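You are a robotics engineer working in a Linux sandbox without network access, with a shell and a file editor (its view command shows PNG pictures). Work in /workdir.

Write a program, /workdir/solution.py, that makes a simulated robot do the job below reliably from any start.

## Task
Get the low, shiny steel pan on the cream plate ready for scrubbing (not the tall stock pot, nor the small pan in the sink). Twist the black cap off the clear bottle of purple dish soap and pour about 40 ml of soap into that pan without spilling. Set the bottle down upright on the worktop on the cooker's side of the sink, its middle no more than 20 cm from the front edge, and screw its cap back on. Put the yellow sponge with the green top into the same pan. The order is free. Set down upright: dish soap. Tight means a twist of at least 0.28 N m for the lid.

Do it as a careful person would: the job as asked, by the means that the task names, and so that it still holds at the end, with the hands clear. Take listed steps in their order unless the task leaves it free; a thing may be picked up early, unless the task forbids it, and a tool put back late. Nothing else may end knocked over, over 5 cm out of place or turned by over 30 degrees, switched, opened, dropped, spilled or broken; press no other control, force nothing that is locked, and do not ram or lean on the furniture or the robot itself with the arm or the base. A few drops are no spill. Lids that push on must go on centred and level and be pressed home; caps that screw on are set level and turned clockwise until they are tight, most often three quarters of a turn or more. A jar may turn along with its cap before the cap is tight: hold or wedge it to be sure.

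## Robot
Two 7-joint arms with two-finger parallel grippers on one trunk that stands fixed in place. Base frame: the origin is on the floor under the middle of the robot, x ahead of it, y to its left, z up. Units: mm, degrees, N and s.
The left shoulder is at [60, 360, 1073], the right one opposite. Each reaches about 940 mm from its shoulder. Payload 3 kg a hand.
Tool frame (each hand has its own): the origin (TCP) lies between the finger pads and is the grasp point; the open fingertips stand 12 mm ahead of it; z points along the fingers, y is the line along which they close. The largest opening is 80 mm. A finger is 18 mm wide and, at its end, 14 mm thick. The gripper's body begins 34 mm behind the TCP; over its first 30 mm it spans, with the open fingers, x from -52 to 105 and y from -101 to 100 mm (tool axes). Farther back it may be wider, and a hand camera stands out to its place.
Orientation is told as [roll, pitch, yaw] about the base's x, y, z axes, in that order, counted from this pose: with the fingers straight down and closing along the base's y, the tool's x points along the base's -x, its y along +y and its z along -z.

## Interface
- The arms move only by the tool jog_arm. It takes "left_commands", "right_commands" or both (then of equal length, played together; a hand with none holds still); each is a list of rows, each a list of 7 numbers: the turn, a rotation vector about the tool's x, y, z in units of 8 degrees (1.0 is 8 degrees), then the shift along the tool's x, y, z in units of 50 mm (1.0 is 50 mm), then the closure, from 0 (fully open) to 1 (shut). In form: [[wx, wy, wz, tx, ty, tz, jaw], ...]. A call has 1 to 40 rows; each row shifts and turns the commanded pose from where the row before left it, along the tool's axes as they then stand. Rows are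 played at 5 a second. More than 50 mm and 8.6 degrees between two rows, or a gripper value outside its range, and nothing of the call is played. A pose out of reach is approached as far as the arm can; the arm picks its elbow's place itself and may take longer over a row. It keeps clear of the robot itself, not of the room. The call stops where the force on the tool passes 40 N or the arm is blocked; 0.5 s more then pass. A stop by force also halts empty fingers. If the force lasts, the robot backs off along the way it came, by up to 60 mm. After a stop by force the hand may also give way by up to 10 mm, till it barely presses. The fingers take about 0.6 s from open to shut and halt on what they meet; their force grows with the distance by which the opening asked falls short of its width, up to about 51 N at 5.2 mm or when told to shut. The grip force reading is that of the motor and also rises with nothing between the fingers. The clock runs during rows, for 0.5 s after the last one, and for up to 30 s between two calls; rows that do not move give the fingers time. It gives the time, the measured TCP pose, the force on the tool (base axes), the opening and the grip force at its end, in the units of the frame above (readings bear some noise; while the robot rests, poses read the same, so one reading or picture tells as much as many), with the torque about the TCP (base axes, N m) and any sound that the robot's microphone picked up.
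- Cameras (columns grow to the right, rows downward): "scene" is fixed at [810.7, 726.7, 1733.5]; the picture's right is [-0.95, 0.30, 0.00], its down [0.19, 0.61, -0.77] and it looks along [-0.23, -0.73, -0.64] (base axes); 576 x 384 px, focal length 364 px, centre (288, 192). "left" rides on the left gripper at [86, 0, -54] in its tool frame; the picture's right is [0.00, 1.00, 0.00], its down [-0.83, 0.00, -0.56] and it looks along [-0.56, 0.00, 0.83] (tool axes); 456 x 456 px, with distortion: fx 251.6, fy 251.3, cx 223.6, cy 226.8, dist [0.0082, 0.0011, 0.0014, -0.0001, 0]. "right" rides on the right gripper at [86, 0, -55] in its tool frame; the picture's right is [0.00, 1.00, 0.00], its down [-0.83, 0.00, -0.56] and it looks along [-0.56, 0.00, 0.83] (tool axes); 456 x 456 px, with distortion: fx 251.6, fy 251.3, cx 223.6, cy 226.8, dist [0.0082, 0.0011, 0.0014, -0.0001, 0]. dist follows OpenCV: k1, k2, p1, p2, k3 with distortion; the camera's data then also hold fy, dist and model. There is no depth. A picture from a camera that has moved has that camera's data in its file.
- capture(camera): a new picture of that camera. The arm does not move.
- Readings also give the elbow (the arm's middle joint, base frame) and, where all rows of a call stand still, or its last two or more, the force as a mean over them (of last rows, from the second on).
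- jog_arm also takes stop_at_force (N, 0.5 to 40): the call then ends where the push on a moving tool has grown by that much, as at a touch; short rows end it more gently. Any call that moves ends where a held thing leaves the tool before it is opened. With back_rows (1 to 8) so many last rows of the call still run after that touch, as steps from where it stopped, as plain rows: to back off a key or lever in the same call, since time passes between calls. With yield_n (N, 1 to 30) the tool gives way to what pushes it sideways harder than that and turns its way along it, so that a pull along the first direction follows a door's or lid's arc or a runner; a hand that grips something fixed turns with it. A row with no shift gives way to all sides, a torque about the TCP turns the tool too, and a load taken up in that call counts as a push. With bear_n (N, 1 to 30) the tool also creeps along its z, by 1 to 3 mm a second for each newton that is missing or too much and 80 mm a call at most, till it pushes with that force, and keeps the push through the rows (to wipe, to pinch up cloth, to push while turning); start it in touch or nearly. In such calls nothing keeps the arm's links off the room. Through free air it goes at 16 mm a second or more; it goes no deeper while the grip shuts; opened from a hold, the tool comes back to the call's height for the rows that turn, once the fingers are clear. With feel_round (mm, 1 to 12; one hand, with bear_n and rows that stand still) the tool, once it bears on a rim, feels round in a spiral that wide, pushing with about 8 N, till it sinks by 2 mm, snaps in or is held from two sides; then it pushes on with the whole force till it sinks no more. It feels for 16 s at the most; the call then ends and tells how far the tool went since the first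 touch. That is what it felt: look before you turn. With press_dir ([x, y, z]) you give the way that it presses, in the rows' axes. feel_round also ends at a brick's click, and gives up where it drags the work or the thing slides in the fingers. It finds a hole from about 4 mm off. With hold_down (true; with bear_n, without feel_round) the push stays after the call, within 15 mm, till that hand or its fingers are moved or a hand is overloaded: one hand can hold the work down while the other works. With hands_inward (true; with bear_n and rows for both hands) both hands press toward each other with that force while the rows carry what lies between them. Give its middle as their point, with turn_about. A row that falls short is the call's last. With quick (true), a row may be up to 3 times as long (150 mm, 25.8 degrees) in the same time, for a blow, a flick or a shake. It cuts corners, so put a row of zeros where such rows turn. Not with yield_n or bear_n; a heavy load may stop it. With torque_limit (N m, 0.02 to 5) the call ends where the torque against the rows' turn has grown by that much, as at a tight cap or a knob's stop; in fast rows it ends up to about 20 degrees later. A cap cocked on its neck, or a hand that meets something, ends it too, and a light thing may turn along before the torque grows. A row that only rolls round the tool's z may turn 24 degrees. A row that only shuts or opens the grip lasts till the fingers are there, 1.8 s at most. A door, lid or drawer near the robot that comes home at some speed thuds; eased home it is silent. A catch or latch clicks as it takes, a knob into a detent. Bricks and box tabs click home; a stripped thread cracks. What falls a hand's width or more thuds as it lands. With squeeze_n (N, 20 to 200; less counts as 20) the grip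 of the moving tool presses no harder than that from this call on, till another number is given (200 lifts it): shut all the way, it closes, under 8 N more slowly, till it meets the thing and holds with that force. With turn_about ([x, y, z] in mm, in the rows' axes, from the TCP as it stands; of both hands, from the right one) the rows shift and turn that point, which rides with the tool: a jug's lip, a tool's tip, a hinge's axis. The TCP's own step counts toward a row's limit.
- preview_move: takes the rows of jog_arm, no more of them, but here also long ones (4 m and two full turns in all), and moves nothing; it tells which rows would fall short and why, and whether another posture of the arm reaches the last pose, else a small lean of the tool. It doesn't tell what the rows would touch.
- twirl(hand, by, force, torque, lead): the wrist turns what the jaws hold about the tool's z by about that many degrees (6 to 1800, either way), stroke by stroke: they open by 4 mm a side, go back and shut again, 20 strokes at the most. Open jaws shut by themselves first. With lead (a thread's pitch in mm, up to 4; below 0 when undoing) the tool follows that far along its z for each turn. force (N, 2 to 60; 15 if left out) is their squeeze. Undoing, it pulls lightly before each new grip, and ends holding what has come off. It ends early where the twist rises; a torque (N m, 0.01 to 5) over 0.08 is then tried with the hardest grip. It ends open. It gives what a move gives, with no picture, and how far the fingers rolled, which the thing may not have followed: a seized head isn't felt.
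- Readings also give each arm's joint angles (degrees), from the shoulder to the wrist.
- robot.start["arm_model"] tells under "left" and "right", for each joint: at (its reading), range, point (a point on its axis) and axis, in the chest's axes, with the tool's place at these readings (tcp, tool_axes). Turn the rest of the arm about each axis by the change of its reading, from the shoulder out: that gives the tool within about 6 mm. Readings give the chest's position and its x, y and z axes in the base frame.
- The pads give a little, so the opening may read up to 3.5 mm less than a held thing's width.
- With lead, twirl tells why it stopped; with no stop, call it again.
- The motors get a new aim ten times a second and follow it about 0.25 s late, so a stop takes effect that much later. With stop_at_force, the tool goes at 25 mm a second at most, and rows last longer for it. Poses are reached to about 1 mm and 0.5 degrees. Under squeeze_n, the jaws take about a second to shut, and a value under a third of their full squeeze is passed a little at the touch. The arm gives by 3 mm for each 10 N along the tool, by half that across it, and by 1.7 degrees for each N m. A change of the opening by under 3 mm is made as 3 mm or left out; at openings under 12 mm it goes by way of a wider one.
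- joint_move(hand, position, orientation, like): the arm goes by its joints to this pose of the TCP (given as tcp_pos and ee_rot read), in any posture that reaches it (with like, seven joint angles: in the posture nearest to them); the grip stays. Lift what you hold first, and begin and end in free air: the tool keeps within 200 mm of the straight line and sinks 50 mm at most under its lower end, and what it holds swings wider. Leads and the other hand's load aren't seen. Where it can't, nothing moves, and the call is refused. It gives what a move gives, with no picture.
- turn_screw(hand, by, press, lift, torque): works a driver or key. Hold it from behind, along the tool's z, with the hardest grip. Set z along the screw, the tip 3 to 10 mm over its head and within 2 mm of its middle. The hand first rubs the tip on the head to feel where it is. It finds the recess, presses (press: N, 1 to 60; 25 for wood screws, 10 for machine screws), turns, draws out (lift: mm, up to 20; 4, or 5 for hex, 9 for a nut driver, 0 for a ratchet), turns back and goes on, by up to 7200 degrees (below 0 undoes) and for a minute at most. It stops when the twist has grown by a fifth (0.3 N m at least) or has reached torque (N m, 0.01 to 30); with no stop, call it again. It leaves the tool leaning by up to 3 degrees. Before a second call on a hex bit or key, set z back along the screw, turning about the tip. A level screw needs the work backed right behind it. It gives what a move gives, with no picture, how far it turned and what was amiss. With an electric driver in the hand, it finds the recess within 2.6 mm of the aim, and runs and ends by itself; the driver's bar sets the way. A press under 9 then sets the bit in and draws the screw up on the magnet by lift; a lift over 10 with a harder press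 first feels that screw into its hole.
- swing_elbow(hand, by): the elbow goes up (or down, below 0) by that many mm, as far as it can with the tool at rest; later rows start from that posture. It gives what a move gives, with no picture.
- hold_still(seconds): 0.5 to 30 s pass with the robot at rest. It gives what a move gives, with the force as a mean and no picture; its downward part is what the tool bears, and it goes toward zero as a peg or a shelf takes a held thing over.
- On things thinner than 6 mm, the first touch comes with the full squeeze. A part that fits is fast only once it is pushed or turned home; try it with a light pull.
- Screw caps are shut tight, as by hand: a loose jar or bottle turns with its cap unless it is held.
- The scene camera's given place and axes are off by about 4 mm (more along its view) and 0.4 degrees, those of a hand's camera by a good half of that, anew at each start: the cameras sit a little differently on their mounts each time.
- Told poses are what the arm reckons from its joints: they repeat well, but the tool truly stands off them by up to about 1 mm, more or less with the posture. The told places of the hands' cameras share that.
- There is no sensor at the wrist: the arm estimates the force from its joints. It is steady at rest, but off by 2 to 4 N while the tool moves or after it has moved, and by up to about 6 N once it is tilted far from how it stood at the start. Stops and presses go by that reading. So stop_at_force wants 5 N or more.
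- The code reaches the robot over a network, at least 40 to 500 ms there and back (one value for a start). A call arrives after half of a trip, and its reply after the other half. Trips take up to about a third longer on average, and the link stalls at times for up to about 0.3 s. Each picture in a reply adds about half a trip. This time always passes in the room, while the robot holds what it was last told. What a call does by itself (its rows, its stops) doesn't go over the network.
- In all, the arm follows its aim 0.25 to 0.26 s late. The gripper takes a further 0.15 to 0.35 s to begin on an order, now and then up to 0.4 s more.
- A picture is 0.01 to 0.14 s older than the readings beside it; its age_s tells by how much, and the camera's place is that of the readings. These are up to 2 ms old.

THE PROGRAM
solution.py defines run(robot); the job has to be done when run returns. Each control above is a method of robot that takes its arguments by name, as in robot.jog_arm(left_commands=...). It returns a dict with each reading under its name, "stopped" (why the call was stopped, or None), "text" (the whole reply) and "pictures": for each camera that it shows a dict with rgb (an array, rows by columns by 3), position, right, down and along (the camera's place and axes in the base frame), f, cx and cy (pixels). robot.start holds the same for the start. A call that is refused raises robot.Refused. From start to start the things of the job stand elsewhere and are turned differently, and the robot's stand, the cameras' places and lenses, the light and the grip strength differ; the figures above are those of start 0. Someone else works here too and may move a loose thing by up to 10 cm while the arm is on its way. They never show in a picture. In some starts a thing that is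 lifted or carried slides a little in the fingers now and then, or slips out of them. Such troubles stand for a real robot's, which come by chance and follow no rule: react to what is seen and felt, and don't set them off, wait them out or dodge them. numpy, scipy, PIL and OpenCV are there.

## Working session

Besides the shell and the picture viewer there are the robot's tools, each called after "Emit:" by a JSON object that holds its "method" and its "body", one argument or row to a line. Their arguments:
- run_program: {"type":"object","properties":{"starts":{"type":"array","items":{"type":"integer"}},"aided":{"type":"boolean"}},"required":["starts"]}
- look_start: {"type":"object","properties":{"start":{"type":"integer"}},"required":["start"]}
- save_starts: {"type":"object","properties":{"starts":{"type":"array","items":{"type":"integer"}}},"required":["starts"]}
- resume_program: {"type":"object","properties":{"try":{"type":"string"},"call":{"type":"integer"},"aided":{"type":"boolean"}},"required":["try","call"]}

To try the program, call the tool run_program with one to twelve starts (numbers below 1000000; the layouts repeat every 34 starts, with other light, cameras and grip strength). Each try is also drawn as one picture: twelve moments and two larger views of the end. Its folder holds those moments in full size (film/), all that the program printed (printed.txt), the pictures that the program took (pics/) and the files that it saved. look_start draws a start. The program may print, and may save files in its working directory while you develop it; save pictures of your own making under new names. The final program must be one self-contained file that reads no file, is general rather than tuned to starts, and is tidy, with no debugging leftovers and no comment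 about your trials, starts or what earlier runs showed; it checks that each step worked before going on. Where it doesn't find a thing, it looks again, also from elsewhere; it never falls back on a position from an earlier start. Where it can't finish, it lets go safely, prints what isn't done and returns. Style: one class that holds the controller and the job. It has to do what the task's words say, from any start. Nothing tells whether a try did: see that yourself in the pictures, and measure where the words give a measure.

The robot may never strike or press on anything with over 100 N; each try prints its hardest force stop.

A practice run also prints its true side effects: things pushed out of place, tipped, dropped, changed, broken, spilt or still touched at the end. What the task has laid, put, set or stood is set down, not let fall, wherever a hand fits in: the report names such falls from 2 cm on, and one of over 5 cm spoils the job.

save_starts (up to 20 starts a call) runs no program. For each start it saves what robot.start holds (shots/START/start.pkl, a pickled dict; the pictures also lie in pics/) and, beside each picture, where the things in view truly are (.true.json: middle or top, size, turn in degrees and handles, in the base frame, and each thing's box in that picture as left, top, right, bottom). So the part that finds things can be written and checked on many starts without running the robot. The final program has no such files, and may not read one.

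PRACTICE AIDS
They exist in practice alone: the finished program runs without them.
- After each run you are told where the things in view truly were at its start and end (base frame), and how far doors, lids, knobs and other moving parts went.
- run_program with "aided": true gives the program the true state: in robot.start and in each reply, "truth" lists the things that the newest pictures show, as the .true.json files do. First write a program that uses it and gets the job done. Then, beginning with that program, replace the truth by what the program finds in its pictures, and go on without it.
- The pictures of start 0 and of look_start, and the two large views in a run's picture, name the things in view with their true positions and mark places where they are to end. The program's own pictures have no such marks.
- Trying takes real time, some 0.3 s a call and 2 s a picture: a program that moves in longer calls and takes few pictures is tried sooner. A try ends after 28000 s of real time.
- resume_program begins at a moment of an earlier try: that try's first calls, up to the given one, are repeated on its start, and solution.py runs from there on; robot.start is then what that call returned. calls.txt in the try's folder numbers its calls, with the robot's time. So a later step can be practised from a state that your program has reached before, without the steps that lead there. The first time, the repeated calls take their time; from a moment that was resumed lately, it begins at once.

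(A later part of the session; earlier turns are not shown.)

```bash
cd /workdir && wc -l dev/main.py && sed -n 1,420p dev/main.py
```

```text
909 dev/main.py
"""Get the steel pan ready for scrubbing: dose dish soap, recap the bottle, lay the sponge in.

The right hand carries the bottle by its cap to a spot beside the sink and works the cap.
The left hand holds the bottle from the side, pours, and at the end fetches the sponge.
Things are found by fitting their outlines to the hand cameras' pictures.
Units are mm, degrees, N, s and ml, in the base frame.
"""
import warnings
from itertools import product

import cv2
import numpy as np
from scipy.ndimage import gaussian_filter1d, map_coordinates
from scipy.optimize import minimize
from scipy.spatial.transform import Rotation

UP = np.array([0.0, 0.0, 1.0])
FINGERS_DOWN = np.diag([-1.0, 1.0, -1.0])
ROLL_SENSE = {"left": -1, "right": 1}       # how a roll about the tool's z turns the last joint
LEFT_SHOULDER = np.array([60.0, 360.0, 0.0])

WORKTOP = 900.0
SEARCH_AREA = (330, 1100, -560, 640)        # x from, x to, y from, y to
PAN_FLOOR, PAN_RIM = WORKTOP + 18, WORKTOP + 101
PAN_RADIUS = 100.0
OVER_PAN = PAN_RIM + 90                     # left TCP, with the sponge clear of the rim
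PAN_EDGES = {PAN_RIM: ((100.5, 1.0), (109.5, -0.8)),    # height: (radius, rise of the light outward)
             PAN_FLOOR: ((101.5, -1.0), (88.5, 0.4))}

BOTTLE_HALF_AXES = (48.7, 29.6)             # of the oval cavity
BOTTLE_WIDTH = 59.0                         # as the jaws read it
COLLAR, CAP_MIDDLE, MOUTH = 270.0, 289.0, 303.0     # heights above the bottle's foot
CAP_RADIUS = 17.0
CAP_GRIP = CAP_MIDDLE + 2                   # right TCP above the foot, holding the shut cap
CAP_SUNK = 8.0                              # a cap that has slid further in the fingers is poorly held
BOTTLE_YAW = -75.0                          # of its long axis, which the left hand comes along
CAP_YAW = BOTTLE_YAW + 90
GRIP_HEIGHT, GRIP_SETBACK = 148.0, 16.0     # left TCP above the foot and short of the axis
THREAD_LEAD, CAP_TORQUE = 4.0, 0.42
SPONGE_COLOURS = {"green": 0.15, "yellow": 0.42}
SPONGE_PINCH = 42.0                         # the jaws' opening on the 60 mm wide foam

ENOUGH = 37.0                               # of the 40 ml asked; the last dip goes a little over
ML_PER_MM = np.pi * BOTTLE_HALF_AXES[0] * BOTTLE_HALF_AXES[1] / 1000
PUDDLE_DEPTH = 2.3                          # the soap lies on steel at least so thick
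DIP_REST = 10.0                             # between dips the bottle rests so far short of running out
DIP_YIELD = 0.105                           # ml a dip for each mm that the bottle was filled, once it runs
BRIM_LEVELS, BRIM_TILTS = (24, 41, 51.5, 75), (98, 96, 94, 90)  # tilt at which a fill runs out


def heading(yaw):
    return np.array([np.cos(np.radians(yaw)), np.sin(np.radians(yaw)), 0.0])


def turn(axis, angle):
    return Rotation.from_rotvec(np.multiply(axis, angle), degrees=True).as_matrix()


def hand_axes(yaw, lean=0.0, roll=0.0):
    """Fingers down and leaning toward the heading yaw, the camera on the other side; then rolled."""
    return turn(UP, yaw) @ turn([0, 1, 0], -lean) @ FINGERS_DOWN @ turn(UP, roll)


def wrap(angle, period=360):
    return (angle + period / 2) % period - period / 2


def at_height(point, z):
    return np.array([point[0], point[1], z], float)


def oval(centre, a, b=None, yaw=0.0):
    t = np.linspace(0, 2 * np.pi, 40, endpoint=False)[:, None]
    return centre + a * np.cos(t) * heading(yaw) + (b or a) * np.sin(t) * heading(yaw + 90)


def project(pic, points):
    rays = np.asarray(points, float) - pic["position"]
    depth = np.maximum(rays @ pic["along"], 1e-3)
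    x, y = rays @ pic["right"] / depth, rays @ pic["down"] / depth
    k1, k2, p1, p2, k3 = pic.get("dist", (0, 0, 0, 0, 0))
    r2 = np.minimum(x * x + y * y, 4)
    gain = 1 + r2 * (k1 + r2 * (k2 + r2 * k3))
    u = x * gain + 2 * p1 * x * y + p2 * (r2 + 2 * x * x)
    v = y * gain + 2 * p2 * x * y + p1 * (r2 + 2 * y * y)
    return np.stack([pic["f"] * u + pic["cx"], pic.get("fy", pic["f"]) * v + pic["cy"]], -1)


def sample(image, pixels):
    return map_coordinates(image, [pixels[..., 1], pixels[..., 0]], order=1, mode="nearest")


def plan_view(pic, channel, z, area, step=2.0):
    """A channel redrawn on the level plane at height z, where it is in view, and the grid."""
    x, y = np.meshgrid(np.arange(*area[:2], step), np.arange(*area[2:], step), indexing="ij")
    pixels = project(pic, np.dstack([x, y, np.full_like(x, z)]))
    seen = ((pixels > 1) & (pixels < np.array(pic[channel].shape[::-1]) - 2)).all(-1)
    return sample(pic[channel], pixels), seen, x, y


def square(centre, half):
    return centre[0] - half, centre[0] + half, centre[1] - half, centre[1] + half


def outline(pic, points, count=90):
    """Evenly spaced pixels, with outward normals, round the picture of a convex body."""
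    hull = cv2.convexHull(project(pic, points).astype(np.float32))[:, 0].astype(float)
    edges = np.roll(hull, -1, 0) - hull
    lengths = np.hypot(*edges.T) + 1e-9
    ends = np.cumsum(lengths)
    marks = (np.arange(count) + 0.5) / count * ends[-1]
    i = np.searchsorted(ends, marks)
    along = edges[i] / lengths[i, None]
    return hull[i] + along * (marks - ends[i] + lengths[i])[:, None], along[:, ::-1] * [1, -1]


def contrast(image, pixels, normals, scale, reach=1.0):
    """How much higher the image is just inside an outline than outside, from -1 to 1."""
    rise = sample(image, pixels - reach * normals) - sample(image, pixels + reach * normals)
    return np.tanh(rise / scale)


def climb(score, seeds, steps, keep=3):
    """The highest score reached from the best few seeds: (parameters, score)."""
    fits = [minimize(lambda x: -score(x), seed, method="Nelder-Mead",
                     options={"initial_simplex": np.vstack([seed, seed + np.diag(steps)]),
                              "xatol": 0.03, "fatol": 1e-3})
            for seed in sorted(np.array(seeds, float), key=score)[-keep:]]
    best = min(fits, key=lambda fit: fit.fun)
    return best.x, -best.fun


def grid(half, step):
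    marks = np.arange(-half, half + step / 2, step)
    return [np.array([x, y]) for x in marks for y in marks]


class SoapJob:
    """The controller of both arms, the finders and the steps of the job."""

    def __init__(self, robot):
        self.robot = robot
        self.state = robot.start
        self.jaw = {"left": 0.0, "right": 0.0}
        self.mount_error = {"left": np.zeros(3), "right": np.zeros(3)}
        self.calibrated = False
        self.pan = self.spot = self.sponge = self.bottle = self.full_level = None
        self.collar_bias = self.shut_cap_height = 0.0
        self.cap_as_taken = np.zeros(4)
        self.poured, self.dip_depth = 0.0, 1.0
        self.grip_opening = BOTTLE_WIDTH

    # ---------------------------------------------------------------- controller

    def call(self, control, **arguments):
        reply = getattr(self.robot, control)(**arguments)
        if "left_tcp_pos" in reply:
            self.state = reply
        return reply

    def note(self, *words):
        pass

    def pose(self, hand):
        axes = Rotation.from_euler("xyz", self.state[hand + "_ee_rot"], degrees=True).as_matrix()
        return np.array(self.state[hand + "_tcp_pos"], float), axes @ FINGERS_DOWN

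    def opening(self, hand):
        return self.state[hand + "_opening"]

    def play(self, hand, rows, **options):
        """Play rows of six numbers with the present grip; returns why it stopped, or None."""
        rows = [[*map(float, row), self.jaw[hand]] for row in rows]
        for first in range(0, len(rows), 40):
            reply = self.call("jog_arm", **{hand + "_commands": rows[first:first + 40]}, **options)
            if reply["stopped"]:
                return reply["stopped"]
        return None

    def move(self, hand, *waypoints, step=35.0, **options):
        """Go straight through (place, axes) waypoints, rolling the way that the wrist has room."""
        place, axes = self.pose(hand)
        wrist, sense = self.state[hand + "_joint angles"][6], ROLL_SENSE[hand]
        rows = []
        for goal, goal_axes in waypoints:
            normal = np.cross(axes[:, 2], goal_axes[:, 2])
            swing = np.degrees(np.arctan2(np.linalg.norm(normal), axes[:, 2] @ goal_axes[:, 2]))
            normal /= np.linalg.norm(normal) + 1e-12
            rest = (turn(normal, swing) @ axes).T @ goal_axes
            roll = np.degrees(np.arctan2(rest[1, 0], rest[0, 0]))
            roll = sense * (wrap(wrist + sense * roll + 45) - 45 - wrist)
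            wrist += sense * roll
            count = int(max(np.linalg.norm(goal - place) / step, np.hypot(swing, roll) / 7.5)) + 1
            start_axes = axes
            for share in np.arange(1, count + 1) / count:
                next_axes = turn(normal, swing * share) @ start_axes @ turn(UP, roll * share)
                twist = Rotation.from_matrix(axes.T @ next_axes).as_rotvec(degrees=True)
                rows.append([*twist / 8, *axes.T @ (goal - place) / count / 50])
                axes = next_axes
            place = goal
        return self.play(hand, rows, **options)

    def reach(self, hand, *waypoints, **options):
        """A move through free air that has to arrive."""
        stopped = self.move(hand, *waypoints, **options)
        if np.linalg.norm(self.pose(hand)[0] - waypoints[-1][0]) > 10:
            raise RuntimeError(f"the {hand} hand did not arrive ({stopped or 'out of reach'})")

    def shift(self, hand, offset, **options):
        place, axes = self.pose(hand)
        return self.move(hand, (place + offset, axes), **options)

    def change_posture(self, hand, place, axes, like):
        with warnings.catch_warnings():
            warnings.simplefilter("ignore")     # Euler angles of a level hand are not unique
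            angles = Rotation.from_matrix(axes @ FINGERS_DOWN).as_euler("xyz", degrees=True)
        self.call("joint_move", hand=hand, position=place.tolist(), orientation=angles.tolist(),
                  like=[float(angle) for angle in like])

    def grip(self, hand, closure, **options):
        self.jaw[hand] = float(closure)
        self.play(hand, [[0] * 6], **options)
        return self.opening(hand)

    def look(self, hand):
        return self.develop(hand, self.call("capture", camera=hand)["pictures"][hand])

    def develop(self, hand, raw):
        """A picture with its colour channels, and its camera's place put right."""
        pic = dict(raw, **{key: np.array(raw[key], float) for key in ("position", "right", "down", "along")})
        pic["position"] -= self.pose(hand)[1] @ self.mount_error[hand]
        red, green, blue = cv2.split(cv2.GaussianBlur(np.float32(raw["rgb"]), (0, 0), 0.7))
        grey = (red + green + blue) / 3
        pic["light"] = np.log(grey + 12)
        pic["purple"] = (0.3 * red + 0.7 * blue - green) / (grey + 60)
        pic["green"] = (green - np.maximum(red, blue)) / (grey + 20)
        pic["yellow"] = (np.minimum(red, green) - blue) / (grey + 20)
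        return pic

    def search(self, name, finder, pics, hand):
        """Run a finder on the given pictures, then on new ones from several places."""
        side = 1 if hand == "left" else -1
        places = [(470, 190, 0), (540, 250, -25), (420, 120, 20), (500, 330, -45)]
        found = finder(pics)
        while found is None and places:
            x, y, yaw = places.pop(0)
            place, axes = self.pose(hand)
            self.move(hand, (at_height(place, max(place[2], 1300)), axes))
            self.move(hand, (np.array([x, side * y, 1360.0]), hand_axes(side * yaw)))
            found = finder([self.look(hand)])
        if found is None:
            raise RuntimeError(f"the {name} is nowhere to be seen")
        return found

    # ---------------------------------------------------------------- finders

    def find_pan(self, pics, area=SEARCH_AREA):
        """The pan's axis, from the circles of its rim and of its floor at their heights."""
        dx, dy = np.meshgrid(*[np.arange(-120.0, 121, 2)] * 2, indexing="ij")
        radius = np.hypot(dx, dy) + 1e-6
        votes = dict.fromkeys(PAN_EDGES, 0)
        for pic, (z, rings) in product(pics, PAN_EDGES.items()):
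            mask = sum(rise * np.exp(-(radius - ring) ** 2 / 8) for ring, rise in rings)
            mask /= np.exp(-(radius - PAN_RADIUS) ** 2 / 8).sum() * len(pics)
            light, seen, x, y = plan_view(pic, "light", z, area)
            slopes = np.gradient(light)
            weight = seen / (np.hypot(*slopes) + 0.06)
            for slope, outward in zip(slopes, (dx / radius, dy / radius)):
                votes[z] += cv2.filter2D(slope * weight, -1, mask * outward, borderType=cv2.BORDER_CONSTANT)
        score = (votes[PAN_RIM] + np.abs(votes[PAN_FLOOR])) / 2     # the floor mirrors light or dark
        best = np.unravel_index(score.argmax(), score.shape)
        self.note("pan", x[best], y[best], score[best])
        return np.array([x[best], y[best], PAN_FLOOR]) if score[best] > 0.255 else None

    def pan_stands(self, pic):
        """Whether a close picture shows the pan where it stood; if so, its place is taken from it."""
        pan = self.find_pan([pic], square(self.pan, 160))
        stands = pan is not None and np.linalg.norm(pan - self.pan) < 18
        if stands:
            self.pan = pan
        return stands

    def find_spot(self, pics):
        """Where the bottle is to stand, from the worktop's front edge and the sink's near side."""
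        def edge(area, axis):
            total = weight = 0
            for pic in pics:
                light, seen, _, _ = plan_view(pic, "light", WORKTOP, area)
                total = total + (np.clip(np.gradient(light, axis=axis), -0.15, 0.15) * seen).sum(1 - axis)
                weight = weight + seen.sum(1 - axis)
            profile = gaussian_filter1d(total / (weight + 30), 2)
            return area[2 * axis] + 2 * profile.argmax(), profile.max()

        x, y, _ = self.pan
        front, front_strength = edge((x - 520, x - 150, y - 500, y + 300), 0)
        sink, sink_strength = edge((front + 120, front + 400, y - 600, y - 170), 1)
        self.note("edges", front, front_strength, sink, sink_strength)
        if min(front_strength, sink_strength) < 0.045:
            return None
        return np.array([front + 95, sink + 85, WORKTOP])

    @staticmethod
    def soap_outlines(pic, foot, yaw, level):
        """The outlines of all the soap in the upright bottle and of its surface."""
        floor = foot + 4 * UP
        surface = oval(floor + level * UP, *BOTTLE_HALF_AXES, yaw)
        bottom = oval(floor, *np.multiply(BOTTLE_HALF_AXES, 0.965), yaw)
        return outline(pic, np.vstack([surface, bottom])), outline(pic, surface)

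    def soap_score(self, pic, foot, yaw, level):
        whole, surface = self.soap_outlines(pic, foot, yaw, np.clip(level, 35, 70))
        return (contrast(pic["purple"], *whole, 0.1).mean() + np.abs(contrast(pic["purple"], *surface, 0.1)).mean()) / 2

    def find_soap(self, pics):
        """The bottle's foot and yaw, roughly, from the purple soap in it."""
        def score(fit):
            return np.mean([self.soap_score(pic, at_height(fit, WORKTOP), *fit[2:]) for pic in pics])

        blobs, seeds = 0, []
        for pic in pics:
            purple, seen, x, y = plan_view(pic, "purple", WORKTOP + 30, SEARCH_AREA, 4.0)
            blobs = blobs + seen * (cv2.GaussianBlur(purple, (0, 0), 4) - cv2.GaussianBlur(purple, (0, 0), 14))
        for _ in range(3):
            peak = np.unravel_index(blobs.argmax(), blobs.shape)
            seeds += [[x[peak] + dx, y[peak] + dy, yaw, 50] for dx, dy in grid(24, 8) for yaw in range(0, 180, 30)]
            blobs[np.hypot(x - x[peak], y - y[peak]) < 70] = -1
        fit, quality = climb(score, seeds, [3, 3, 8, 4], keep=8)
        self.note("soap", fit, quality)
        return (at_height(fit, WORKTOP), fit[2]) if quality > 0.33 else None

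    def find_yaw(self, pic, cap):
        """The yaw of the bottle that stands under this cap."""
        def score(fit):
            return self.soap_score(pic, at_height(cap[:2] + fit[2:], WORKTOP), *fit[:2]) - fit[2:] @ fit[2:] / 1200

        seeds = [[yaw, level, 0, 0] for yaw in range(0, 180, 8) for level in (42, 50, 58)]
        fit, quality = climb(score, seeds, [4, 4, 2, 2], keep=4)
        self.note("yaw", fit, quality)
        return fit[0] if quality > 0.35 else None

    def find_level(self, pic, foot):
        """The depth of the soap in the standing bottle, from a low side view."""
        def score(fit):
            whole, surface = self.soap_outlines(pic, foot + fit[0] * pic["right"] + fit[1] * UP, BOTTLE_YAW, fit[2])
            near = surface[1][:, 1] < -0.5
            return (contrast(pic["purple"], *whole, 0.4).mean()
                    + contrast(pic["light"], *surface, 0.4)[near].mean() / 2)

        seeds = [[*offset, level] for offset in grid(6, 3) for level in range(16, 80, 2)]
        fit, quality = climb(score, seeds, [1, 1, 1], keep=5)
        self.note("level", fit, quality)
        return fit[2] if quality > 0.25 else None

    @staticmethod
    def cap_score(pic, middle, axes=np.eye(3)):
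        """How well a black cylinder with a sheen on its top fits there."""
        rim = oval(np.zeros(3), CAP_RADIUS)
        top, bottom = middle + (rim + 16.5 * UP) @ axes.T, middle + (rim - 17 * UP) @ axes.T
        top_pixel, bottom_pixel = project(pic, [top.mean(0), bottom.mean(0)])
        downward = (bottom_pixel - top_pixel) / np.linalg.norm(bottom_pixel - top_pixel)
        whole, face = outline(pic, np.vstack([top, bottom])), outline(pic, top, 50)
        outer = contrast(pic["light"], *whole, 0.4, 1.3)
        wall = (whole[0] - top_pixel) @ downward > 0
        inner = contrast(pic["light"], *face, 0.4, 1.3)[face[1] @ downward > 0.2]
        return (inner.mean() - outer[wall].mean() + np.abs(outer[~wall]).mean() / 2) / 2.5

    def find_cap(self, pic, foot):
        """The middle of the cap on a bottle that stands about there."""
        seeds = [foot + [*offset, CAP_MIDDLE + dz] for offset in grid(24, 2) for dz in (-3, 3)]
        middle, quality = climb(lambda fit: self.cap_score(pic, fit), seeds, [1, 1, 2], keep=6)
        self.note("cap", middle, quality)
        return middle if quality > 0.45 and abs(middle[2] - WORKTOP - CAP_MIDDLE) < 12 else None

    def find_held_cap(self, pic, known=None):
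        """The cap's offset from the right TCP in the tool's axes and its pitch; the known ones if they still fit."""
        place, axes = self.pose("right")

        def score(fit):
            return self.cap_score(pic, place + axes @ fit[:3], axes @ turn([0, 1, 0], 180 + fit[3]))

        if known is None:
            seeds = [[x, 0, z, 0] for x in range(-7, 8) for z in range(-7, 26)]
        else:
            seeds = [known + [x, 0, z + 7, pitch] for x, z in grid(15, 1.5) for pitch in range(-16, 17, 8)]
        fit, quality = climb(score, seeds, [1, 1, 1, 2], keep=6)
        self.note("held cap", fit, quality, known is not None and score(known))
        if known is not None and score(known) > max(quality - 0.1, 0.45):
            return known
        return fit if quality > 0.45 else None

    def find_collar(self, pic, foot):
        """The foot of the open bottle, from the dark ring under its neck."""
        def score(xy):
            pixels, normals = outline(pic, oval(at_height(xy, WORKTOP + COLLAR), 15.0))
            sides = np.minimum(*[sample(pic["light"], pixels + reach * normals) for reach in (-4, 4)])
            return np.tanh((sides - sample(pic["light"], pixels)) / 0.4).mean()

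        xy, quality = climb(score, [foot[:2] + offset for offset in grid(45, 1.5)], [1, 1])
        self.note("collar", xy, quality)
        return at_height(xy, WORKTOP) - self.collar_bias if quality > 0.35 else None

    def find_sponge(self, pics):
        """The middle of the sponge's top and the yaw of its long side, whichever face is up."""
        area, found = np.repeat(self.spot[:2], 2) + [-130, 380, -110, 640], []
        for pic, (colour, least) in product(pics, SPONGE_COLOURS.items()):
            channel, seen, x, y = plan_view(pic, colour, WORKTOP + 30, area)
            count, labels = cv2.connectedComponents(np.uint8((channel > least) & seen))
            for label in np.flatnonzero(np.bincount(labels.ravel(), minlength=count)[1:] > 700) + 1:
                cells = np.column_stack([x[labels == label], y[labels == label]])
                middle, (length, width), yaw = cv2.minAreaRect(np.float32(cells))
                if length < width:
                    length, width, yaw = width, length, yaw + 90
                misfit = abs(length - 90) + abs(width - 60) + abs(4 * len(cells) - 5400) / 100
                found.append((misfit, middle, yaw))
        self.note("sponge", sorted(found)[:2])
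        if not found or min(found)[0] > 38:
            return None
        _, middle, yaw = min(found)
        return at_height(middle, WORKTOP + 32), yaw
```

```bash
cd /workdir && sed -n 420,909p dev/main.py
```

```text
    def sponge_in_pan(self, pic):
        pixels = project(pic, [self.pan + [x, y, 30] for x, y in grid(90, 5) if np.hypot(x, y) < PAN_RADIUS - 8])
        self.note("in pan", sum((sample(pic[colour], pixels) > least).mean() for colour, least in SPONGE_COLOURS.items()))
        return sum((sample(pic[colour], pixels) > least).mean() for colour, least in SPONGE_COLOURS.items()) > 0.08

    def holds_sponge(self, pic):
        """Whether the sponge's yellow end shows between the left pads."""
        place, axes = self.pose("left")
        pixels = project(pic, [place + axes @ [13, y, z] for y in (-12, 0, 12) for z in range(4, 29, 4)])
        self.note("holds", sample(pic["yellow"], pixels)[:7])
        return np.mean(sample(pic["yellow"], pixels) > 0.31) > 0.35

    def puddle_volume(self, pic):
        """The least soap that lies on the pan's floor, from its area."""
        purple, seen, x, y = plan_view(pic, "purple", PAN_FLOOR + 2, square(self.pan, 100), 1.0)
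        radius = np.hypot(x - self.pan[0], y - self.pan[1])
        dry, core = np.percentile(purple[radius < 84], 10), np.percentile(purple[radius < 65], 95)
        wet = (purple > dry + max(0.18, 0.58 * (core - dry))) & seen & (radius < 82)
        count, labels = cv2.connectedComponents(np.uint8(wet))
        area = np.bincount(labels.ravel())[1:].max() if count > 1 else 0
        return area * PUDDLE_DEPTH / 1000

    # ---------------------------------------------------------------- the bottle and its cap

    def survey(self):
        pics = [self.develop(hand, self.state["pictures"][hand]) for hand in ("left", "right")]
        self.pan = self.search("pan", self.find_pan, pics, "left")
        self.spot = self.search("worktop's edge", self.find_spot, pics, "right")
        self.sponge = self.search("sponge", self.find_sponge, pics, "left")
        self.bottle = self.search("bottle", self.find_soap, pics, "right")
        self.reach("left", (np.array([430.0, 280.0, 1330.0]), hand_axes(0)))

    def look_at_cap(self, foot, yaw):
        """Hover just over the cap; returns the picture and the cap's middle, or None for it."""
        hover, axes = foot + (CAP_MIDDLE + 42) * UP, hand_axes(yaw)
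        if np.linalg.norm((hover - self.pose("right")[0])[:2]) > 40:
            self.move("right", (hover + 40 * UP, axes))
        self.reach("right", (hover, axes))
        pic = self.look("right")
        return pic, self.find_cap(pic, foot)

    def sight_bottle(self):
        """Find the capped bottle exactly and leave the right hand over it.

        A first look from aside sees the soap past the label, and so the bottle's yaw.
        The second look, at another yaw of the hand, also shows how the camera sits.
        Both face away from the sink, where the black cap does not stand out."""
        for anew in (0, 20, -15, 35, 10):
            foot, yaw = self.bottle
            across = CAP_YAW + wrap(yaw - BOTTLE_YAW, 180)
            aside = across + (60 if across < CAP_YAW + 25 else -60) + anew
            pic, first = self.look_at_cap(foot, aside)
            yaw = None if first is None else self.find_yaw(pic, first)
            if yaw is not None:
                first_axes = self.pose("right")[1]
                second = self.look_at_cap(at_height(first, WORKTOP), aside + (60 if aside < 40 else -60))[1]
                if second is not None and self.calibrate((first_axes, first), (self.pose("right")[1], second), yaw):
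                    return
            self.shift("right", 90 * UP)
            self.bottle = self.search("bottle", self.find_soap, [self.look("right")], "right")
        raise RuntimeError("the bottle's cap could not be made out")

    def calibrate(self, first, second, yaw):
        """From two views of the cap, fit the bottle's foot and, once, the camera's offset on the hand."""
        if self.calibrated:
            self.bottle = at_height(second[1], WORKTOP), yaw
            return np.linalg.norm(first[1] - second[1]) < 6
        matrix = np.vstack([np.hstack([np.eye(3, 2), axes]) for axes, _ in (first, second)])
        seen = np.concatenate([cap - (WORKTOP + CAP_MIDDLE) * UP for _, cap in (first, second)])
        fit = np.linalg.lstsq(matrix, seen, rcond=None)[0]
        self.note("mount", fit, matrix @ fit - seen)
        self.calibrated = np.linalg.norm(fit[2:]) < 10
        if self.calibrated:
            self.bottle, self.mount_error["right"] = (at_height(fit, WORKTOP), yaw), fit[2:]
        return self.calibrated

    def place_bottle(self):
        """Carry the bottle by its cap to its spot and turn it for the left hand."""
        for again in range(6):
            self.sight_bottle()
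            foot, yaw = self.bottle
            askew = wrap(yaw - BOTTLE_YAW, 180)
            if again and np.linalg.norm(foot - self.spot) < 15 and abs(askew) < 12:
                return
            axes = hand_axes(CAP_YAW + askew)
            self.move("right", (foot + (CAP_MIDDLE + 42) * UP, axes))
            blocked = self.move("right", (foot + CAP_MIDDLE * UP, axes), step=10, stop_at_force=8)
            if not blocked and abs(self.grip("right", 1) - 2 * CAP_RADIUS) < 4:
                carried = (CAP_MIDDLE + 15) * UP
                if not self.move("right", (foot + carried, axes), (self.spot + carried, hand_axes(CAP_YAW)), step=15):
                    self.move("right", (self.spot + CAP_MIDDLE * UP, hand_axes(CAP_YAW)), step=4, stop_at_force=6)
                place, axes = self.pose("right")
                self.bottle = at_height(place, WORKTOP), np.degrees(np.arctan2(axes[1, 1], axes[0, 1]))
            self.grip("right", 0)
            self.move("right", (at_height(self.pose("right")[0], WORKTOP + CAP_MIDDLE + 42), self.pose("right")[1]))
        raise RuntimeError("the bottle would not stand at its spot")

    @staticmethod
    def side_pose(foot, back=0.0, up=0.0, yaw=BOTTLE_YAW):
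        """The left hand's pose at the bottle's waist, or drawn back and up from it."""
        axes = np.column_stack([-UP, heading(yaw + 90), heading(yaw)])
        return foot + (GRIP_HEIGHT + up) * UP - (GRIP_SETBACK + back) * heading(yaw), axes

    def clasp(self, yaw=BOTTLE_YAW):
        """Slide the open left hand round the bottle and shut it; tells whether it has it."""
        blocked = self.move("left", self.side_pose(self.bottle[0], yaw=yaw), step=8, stop_at_force=8)
        self.grip_opening = self.opening("left") if blocked else self.grip("left", 1)
        return abs(self.grip_opening - BOTTLE_WIDTH) < 2.5

    def hold_bottle(self):
        """Stand the bottle at its spot and take it from the side with the left hand."""
        for _ in range(4):
            self.place_bottle()
            foot = self.bottle[0]
            self.full_level = self.full_level or self.measure_level()
            if self.full_level is None:
                continue
            self.change_posture("left", *self.side_pose(foot, 105, 80), like=[22, 15, 12, 125, 128, 55, -150])
            self.reach("left", self.side_pose(foot, 75, 10), step=25)
            _, cap = self.look_at_cap(foot, CAP_YAW)
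            if cap is not None and np.linalg.norm((cap - foot)[:2]) < 4:
                self.move("left", self.side_pose(foot, 25), step=20)
                if self.clasp():
                    return
            self.leave_bottle()
        raise RuntimeError("the left hand could not take the bottle" if self.full_level else "its fill can't be seen")

    def retake_bottle(self):
        """Find the open bottle where it has come to stand, and take it again along its long axis."""
        for _ in range(3):
            self.grip("left", 0)
            self.shift("left", -70 * self.pose("left")[1][:, 2], step=20)
            self.reach("right", self.right_aside())
            self.bottle = self.search("bottle", self.find_soap, [self.look("right")], "right")
            yaw = BOTTLE_YAW + np.clip(wrap(self.bottle[1] - BOTTLE_YAW, 180), -25, 40)
            self.sight_neck()
            self.reach("left", self.side_pose(self.bottle[0], 75, 10, yaw), step=20)
            if self.clasp(yaw):
                return
        raise RuntimeError("the left hand could not take the bottle again")

    def leave_bottle(self):
        self.grip("left", 0)
        place, axes = self.pose("left")
        back = place - 90 * axes[:, 2] + 10 * UP
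        self.reach("left", (back, axes), (back - 30 * axes[:, 2] + 110 * UP, axes), step=25)

    def twirl(self, sense, ending, **options):
        """Turn the cap, clockwise for sense 1, until the reply tells of that ending; a jam is not forced."""
        for _ in range(3):
            reply = self.call("twirl", hand="right", by=720 * sense, lead=THREAD_LEAD * sense, **options)
            stopped = reply["stopped"] or ""
            if ending in stopped or "too hard" in stopped:
                return ending in stopped
        return False

    def take_cap_off(self, loose):
        """Twist the cap loose and lift it, again if it drops back; returns the foot as the fingers found it."""
        for _ in range(3):
            _, cap = self.look_at_cap(self.bottle[0], CAP_YAW)
            if cap is None:
                raise RuntimeError("the cap is not on the held bottle")
            self.shut_cap_height = self.shut_cap_height or cap[2]
            place = at_height(cap, WORKTOP + CAP_GRIP + cap[2] - self.shut_cap_height)
            self.grip("right", 0.3)
            self.move("right", (place, hand_axes(CAP_YAW)), step=10, stop_at_force=8)
            if loose:
                self.grip("right", 1)
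            else:
                loose = self.twirl(-1, "come off", force=45)
            if loose:
                self.jaw["right"] = 1.0
                foot = at_height((cap + self.pose("right")[0]) / 2, WORKTOP)
                if not self.shift("right", 36 * UP, step=8) and self.has_cap():
                    return foot
            self.grip("right", 0)
        raise RuntimeError("the cap would not come off")

    def unscrew(self, loose=False):
        """Open the bottle, and learn how the neck and the cap look when both are where they belong."""
        foot = self.take_cap_off(loose)
        self.bottle, self.collar_bias = (foot, BOTTLE_YAW), 0.0
        held = self.find_held_cap(self.sight_neck())
        self.cap_as_taken = held if held is not None and np.abs(held).max() < 6.5 else np.zeros(4)
        self.bottle, self.collar_bias = (foot, BOTTLE_YAW), self.bottle[0] - foot

    def has_cap(self):
        return self.jaw["right"] == 1 and abs(self.opening("right") - 2 * CAP_RADIUS) < 5

    def sight_neck(self):
        """Look where the open bottle stands, from so high that a cap sunk in the fingers clears it."""
        for ahead, outward in ((0, 0), (15, 25), (0, -25), (-15, 40)):
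            foot = self.bottle[0] + ahead * heading(CAP_YAW) + outward * heading(BOTTLE_YAW)
            self.reach("right", (foot + (CAP_GRIP + 70) * UP, hand_axes(CAP_YAW)))
            pic = self.look("right")
            collar = self.find_collar(pic, self.bottle[0])
            if collar is not None:
                self.bottle = collar, BOTTLE_YAW
                return pic
        raise RuntimeError("the bottle's neck could not be made out")

    def cap_slide(self, pic):
        """How far the cap has slid in the fingers since it came off: along x, y and z, and in pitch."""
        if not self.has_cap():
            raise RuntimeError("the cap is no longer in the hand")
        now = self.find_held_cap(pic, self.cap_as_taken)
        return np.zeros(4) if now is None else now - self.cap_as_taken

    def seat_cap(self):
        """Lower the cap over the neck until it rests on the thread; from the rim it feels its way in."""
        for _ in range(4):
            along, _, deep, pitch = slide = self.cap_slide(self.sight_neck())
            axes = hand_axes(CAP_YAW) @ turn([0, 1, 0], -pitch * (abs(pitch) > 3))
            nominal = self.bottle[0] + CAP_GRIP * UP
            shut = nominal - axes @ [along, 0, deep]
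            self.move("right", (shut + 40 * UP, axes))
            self.move("right", (shut - 3 * UP, axes), step=3, stop_at_force=6)
            if self.pose("right")[0][2] > shut[2] + 13:
                self.play("right", [[0] * 6] * 2, bear_n=8, feel_round=5)
                self.move("right", (at_height(self.pose("right")[0], shut[2] - 3), axes), step=3, stop_at_force=6)
            self.note("proud", self.pose("right")[0] - shut)
            if self.pose("right")[0][2] < shut[2] + 13:
                if slide.any():
                    self.grip("right", 0.35)
                    self.move("right", (nominal + 4 * UP, hand_axes(CAP_YAW)), step=4, stop_at_force=8)
                return
            self.move("right", (shut + 45 * UP, axes), step=10)
        raise RuntimeError("the cap would not go onto the neck")

    def secure_cap(self):
        """Put a cap that has slid toward the fingertips back on the neck, and take it afresh."""
        for _ in range(3):
            if self.cap_slide(self.sight_neck())[2] < CAP_SUNK:
                return
            self.seat_cap()
            self.grip("right", 0)
            self.unscrew(loose=True)

    def screw_on(self):
        """Turn the cap tight and see that it is as far down as it was; if not, begin anew."""
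        for retry in range(3):
            if retry:
                self.unscrew()
            self.seat_cap()
            tight = self.twirl(1, "twist", force=30, torque=CAP_TORQUE)
            self.grip("right", 0)
            self.shift("right", 42 * UP, step=15)
            _, cap = self.look_at_cap(self.bottle[0], CAP_YAW)
            self.note("shut", self.shut_cap_height)
            if tight and cap is not None and cap[2] < self.shut_cap_height + 1.8:
                return
        raise RuntimeError("the cap would not go tight")

    def let_go(self):
        """Draw both hands away from the bottle; a cap still in the hand is stood on the worktop."""
        foot = self.bottle[0]
        if np.linalg.norm(self.pose("left")[0] - self.side_pose(foot)[0]) < 100:
            self.leave_bottle()
        if self.has_cap() and self.pose("right")[0][2] > WORKTOP + CAP_GRIP + 25:
            beside, axes = self.spot + [-50, 140, 0], hand_axes(BOTTLE_YAW)
            self.reach("left", (self.spot + [-60, 480, 330], self.pose("left")[1]))
            self.reach("right", (foot + 390 * UP, hand_axes(CAP_YAW)), (beside + 390 * UP, axes),
                       (beside + 70 * UP, axes))
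            self.move("right", (beside + 15 * UP, axes), step=4, stop_at_force=6)
        self.grip("right", 0)
        place, axes = self.pose("right")
        self.move("right", (at_height(place, WORKTOP + 390), axes))
        self.reach("right", (self.spot + [-100, -170, 430], hand_axes(CAP_YAW)))

    # ---------------------------------------------------------------- pouring

    def right_aside(self):
        return self.spot + [20, -160, CAP_MIDDLE + 50], hand_axes(CAP_YAW + 15)

    def measure_level(self):
        """Bring the right camera down beside the standing bottle and read the soap's depth, if it can."""
        foot = self.bottle[0]
        view, axes = foot + [-25, -150, 118], hand_axes(75, 45)
        self.reach("right", self.right_aside(), (view + [0, -15, 110], axes), (view, axes))
        level = self.find_level(self.look("right"), foot)
        if level is None:
            self.reach("right", (view + [-25, 0, 10], axes))
            level = self.find_level(self.look("right"), foot)
        self.reach("right", (view + [0, -15, 110], axes), self.right_aside())
        return level

    def pour_pose(self, tilt):
        """The left hand's pose that has the mouth over the pan once the bottle lies level."""
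        foot = self.pan - (MOUTH - GRIP_HEIGHT + 3) * heading(CAP_YAW) - 4 * heading(BOTTLE_YAW)
        place, axes = self.side_pose(at_height(foot, WORKTOP), up=np.interp(tilt, [45, 85], [50, 27]))
        return place, turn(heading(BOTTLE_YAW), -tilt) @ axes

    def watch_poses(self):
        """The right hand's way in to where its camera looks down into the pan."""
        watch, axes = self.pan + [-28, -151, 202], hand_axes(65, 55, 150)
        return (watch + [-70, -60, 90], axes), (watch, axes)

    def has_bottle(self):
        return self.opening("left") > 0.75 * BOTTLE_WIDTH

    def bottle_slid(self):
        """The oval bottle is narrower wherever else the jaws get to on it."""
        return abs(self.opening("left") - self.grip_opening) > 1.8

    def watch_pan(self):
        """Carry the lifted bottle to short of the pan, and bring the right camera to look into the pan."""
        for _ in range(4):
            place, axes = self.pour_pose(0)
            self.reach("left", (place - 100 * heading(CAP_YAW), axes), step=20)
            if self.bottle_slid():
                return
            self.reach("right", self.right_aside(), *self.watch_poses())
            pic = self.look("right")
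            if self.pan_stands(pic):
                return
            self.reach("right", self.watch_poses()[0], self.right_aside())
            self.pan = self.search("pan", self.find_pan, [pic], "right")
        raise RuntimeError("the pan could not be made out from close by")

    def dip(self):
        """Dip the level bottle briefly past its brim, deeper each time, until the dose is nearly out."""
        rest = np.interp(self.full_level, BRIM_LEVELS, BRIM_TILTS) - DIP_REST
        self.reach("left", *[self.pour_pose(tilt) for tilt in (0, 45, rest)])
        while self.dip_depth < 11:
            pic = self.look("right")
            self.poured = max(self.poured, self.puddle_volume(pic))
            self.note("dip", self.dip_depth, self.poured, self.puddle_volume(pic))
            if self.poured > ENOUGH or self.bottle_slid() or not self.pan_stands(pic):
                return
            roll = np.array([0, 0, (DIP_REST + self.dip_depth) / 8, 0, 0, 0])
            self.play("left", [-roll] + [0 * roll] * 3 + [roll])
            self.call("hold_still", seconds=1.5)
            if self.poured > 4 or self.dip_depth > 4.5:
                self.poured += DIP_YIELD * self.full_level
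            self.dip_depth += 0.5 if self.poured < 2 else 0.3

    def pour(self):
        """Lift the bottle, pour what is still short unless it slides in the jaws, and stand it at its spot."""
        try:
            self.move("left", self.side_pose(self.bottle[0], up=44), step=12)
            for step in (self.watch_pan, self.dip):
                if self.poured <= ENOUGH and not self.bottle_slid():
                    step()
        except RuntimeError:
            if self.has_bottle():
                raise
        finally:
            if self.pose("left")[1][2, 0] > -0.95:
                self.move("left", self.pour_pose(80))
                self.call("hold_still", seconds=2)
                self.move("left", self.pour_pose(45), self.pour_pose(0))
            if np.linalg.norm(self.pose("right")[0] - self.right_aside()[0]) > 20:
                self.move("right", self.watch_poses()[0], self.right_aside())
            if self.has_bottle():
                self.move("left", self.side_pose(self.spot, up=44), step=20)
            if self.has_bottle():
                self.move("left", self.side_pose(self.spot, up=-6), step=3, stop_at_force=10)
            self.bottle = self.spot, BOTTLE_YAW

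    def dose(self):
        """Pour and measure by the level left, until the dose is out and the bottle stands at its spot."""
        for _ in range(14):
            self.secure_cap()
            self.reach("right", self.right_aside())
            self.pour()
            if not self.has_bottle():
                self.retake_bottle()
                continue
            self.grip("left", 0.1)
            self.sight_neck()
            level = self.measure_level()
            if not self.clasp():
                self.retake_bottle()
            self.note("PUDDLE", self.poured)
            if level:
                self.note("GONE", (self.full_level - level) * ML_PER_MM)
                self.poured += 0.6 * ((self.full_level - level) * ML_PER_MM - self.poured)
            if self.poured > ENOUGH and np.linalg.norm(self.bottle[0] - self.spot) < 20:
                print(f"Poured {self.poured:.0f} ml.")
                return
        raise RuntimeError(f"given up at {self.poured:.0f} ml")

    # ---------------------------------------------------------------- the sponge

    def sponge_grasp(self):
        """The pose at the end of the sponge that lies away from the bottle."""
        top, yaw = self.sponge
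        if heading(yaw) @ (top - self.spot) > 0:
            yaw += 180
        return top - 32 * heading(yaw) - 6 * UP, hand_axes(yaw, 12)

    def pick_sponge(self):
        """Look at the sponge from close by, pinch it lightly and lift it."""
        for _ in range(6):
            place, axes = self.sponge_grasp()
            self.reach("left", (at_height(place, WORKTOP + 170), axes), (place + 66 * UP, axes))
            expected, self.sponge = self.sponge, self.find_sponge([self.look("left")])
            if self.sponge is None:
                self.shift("left", 170 * UP)
                self.sponge = self.search("sponge", self.find_sponge, [self.look("left")], "left")
            elif np.linalg.norm(self.sponge[0] - expected[0]) < 15:
                place, axes = self.sponge_grasp()
                self.move("left", (place + 40 * UP, axes))
                if not self.move("left", (place, axes), step=10, stop_at_force=8):
                    self.grip("left", 1 - SPONGE_PINCH / 80)
                    if not self.shift("left", 70 * UP, step=15) and self.holds_sponge(self.look("left")):
                        return
                    self.move("left", (place, axes), step=10, stop_at_force=8)
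                self.grip("left", 0)
                self.move("left", (place + 66 * UP, axes))
        raise RuntimeError("the sponge could not be picked up")

    def pan_pose(self, short, z, slant=True):
        """The left hand so far short of the pan's axis; it slants, since its body is wider than the pan."""
        outward = self.pan - LEFT_SHOULDER
        yaw = np.degrees(np.arctan2(outward[1], outward[0]))
        lean = np.interp(np.linalg.norm(outward[:2]), [870, 915], [27, 35])
        return at_height(self.pan - short * heading(yaw), z), hand_axes(yaw, lean * slant, 180)

    def carry_sponge(self):
        """Bring the sponge over the pan, as that stands now; False if the sponge was lost on the way."""
        for _ in range(4):
            place, axes = self.pose("left")
            stopped = self.move("left", (at_height(place, max(place[2], OVER_PAN)), axes),
                                self.pan_pose(250, OVER_PAN, slant=False), self.pan_pose(8, OVER_PAN))
            pic = self.look("left")
            if stopped and not self.holds_sponge(pic):
                return False
            if not stopped and self.pan_stands(pic):
                return True
            self.pan = self.search("pan", self.find_pan, [pic], "left")
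        raise RuntimeError("the hand did not get over the pan")

    def lower_sponge(self):
        """Let the sponge go with its free end on the pan's floor and draw back; tells whether it lies there."""
        self.move("left", self.pan_pose(8, PAN_RIM + 25), step=15)
        self.move("left", self.pan_pose(8, PAN_RIM - 22), step=3, stop_at_force=6)
        self.grip("left", 0.12)
        self.move("left", self.pan_pose(12, PAN_RIM + 30), self.pan_pose(50, OVER_PAN), step=20)
        pic = self.look("left")
        self.reach("left", self.pan_pose(250, OVER_PAN + 120))
        return self.sponge_in_pan(pic)

    def lay_sponge(self):
        lookout = at_height(self.sponge[0] + [0, 60, 0], WORKTOP + 230)
        self.change_posture("left", lookout, hand_axes(-30), like=[15, 0, 10, 120, 0, 60, 0])
        for _ in range(4):
            self.pick_sponge()
            if self.carry_sponge() and self.lower_sponge():
                return
            self.grip("left", 0)
            self.sponge = self.search("sponge", self.find_sponge, [], "left")
            if np.linalg.norm(self.sponge[0] - self.pan) < PAN_RADIUS:
                return
        raise RuntimeError("the sponge did not get into the pan")

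    def put_sponge_back(self):
        """Lay a sponge that is still in the hand down where it was."""
        if self.jaw["left"] > 0.3:
            (now, held_axes), (place, axes) = self.pose("left"), self.sponge_grasp()
            self.move("left", (at_height(now, max(now[2], OVER_PAN)), held_axes), (at_height(place, OVER_PAN), axes))
            self.move("left", (place, axes), step=10, stop_at_force=8)
            self.grip("left", 0)
            self.shift("left", 200 * UP)

    # ---------------------------------------------------------------- the job

    def attempt(self, step, task):
        try:
            step()
        except (RuntimeError, self.robot.Refused) as trouble:
            print(f"Not done: {task} ({trouble}).")
            return False
        return True

    def work(self):
        if not self.attempt(self.survey, "the whole job"):
            return
        if (self.attempt(self.hold_bottle, "placing the bottle and pouring")
                and self.attempt(self.unscrew, "opening the bottle and pouring")):
            self.attempt(self.dose, "pouring the soap")
            self.attempt(self.screw_on, "screwing the cap on")
        if self.attempt(self.let_go, "clearing the hands, and the sponge"):
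            if not self.attempt(self.lay_sponge, "putting the sponge in the pan"):
                self.attempt(self.put_sponge_back, "laying the sponge down")


def run(robot):
    SoapJob(robot).work()
```

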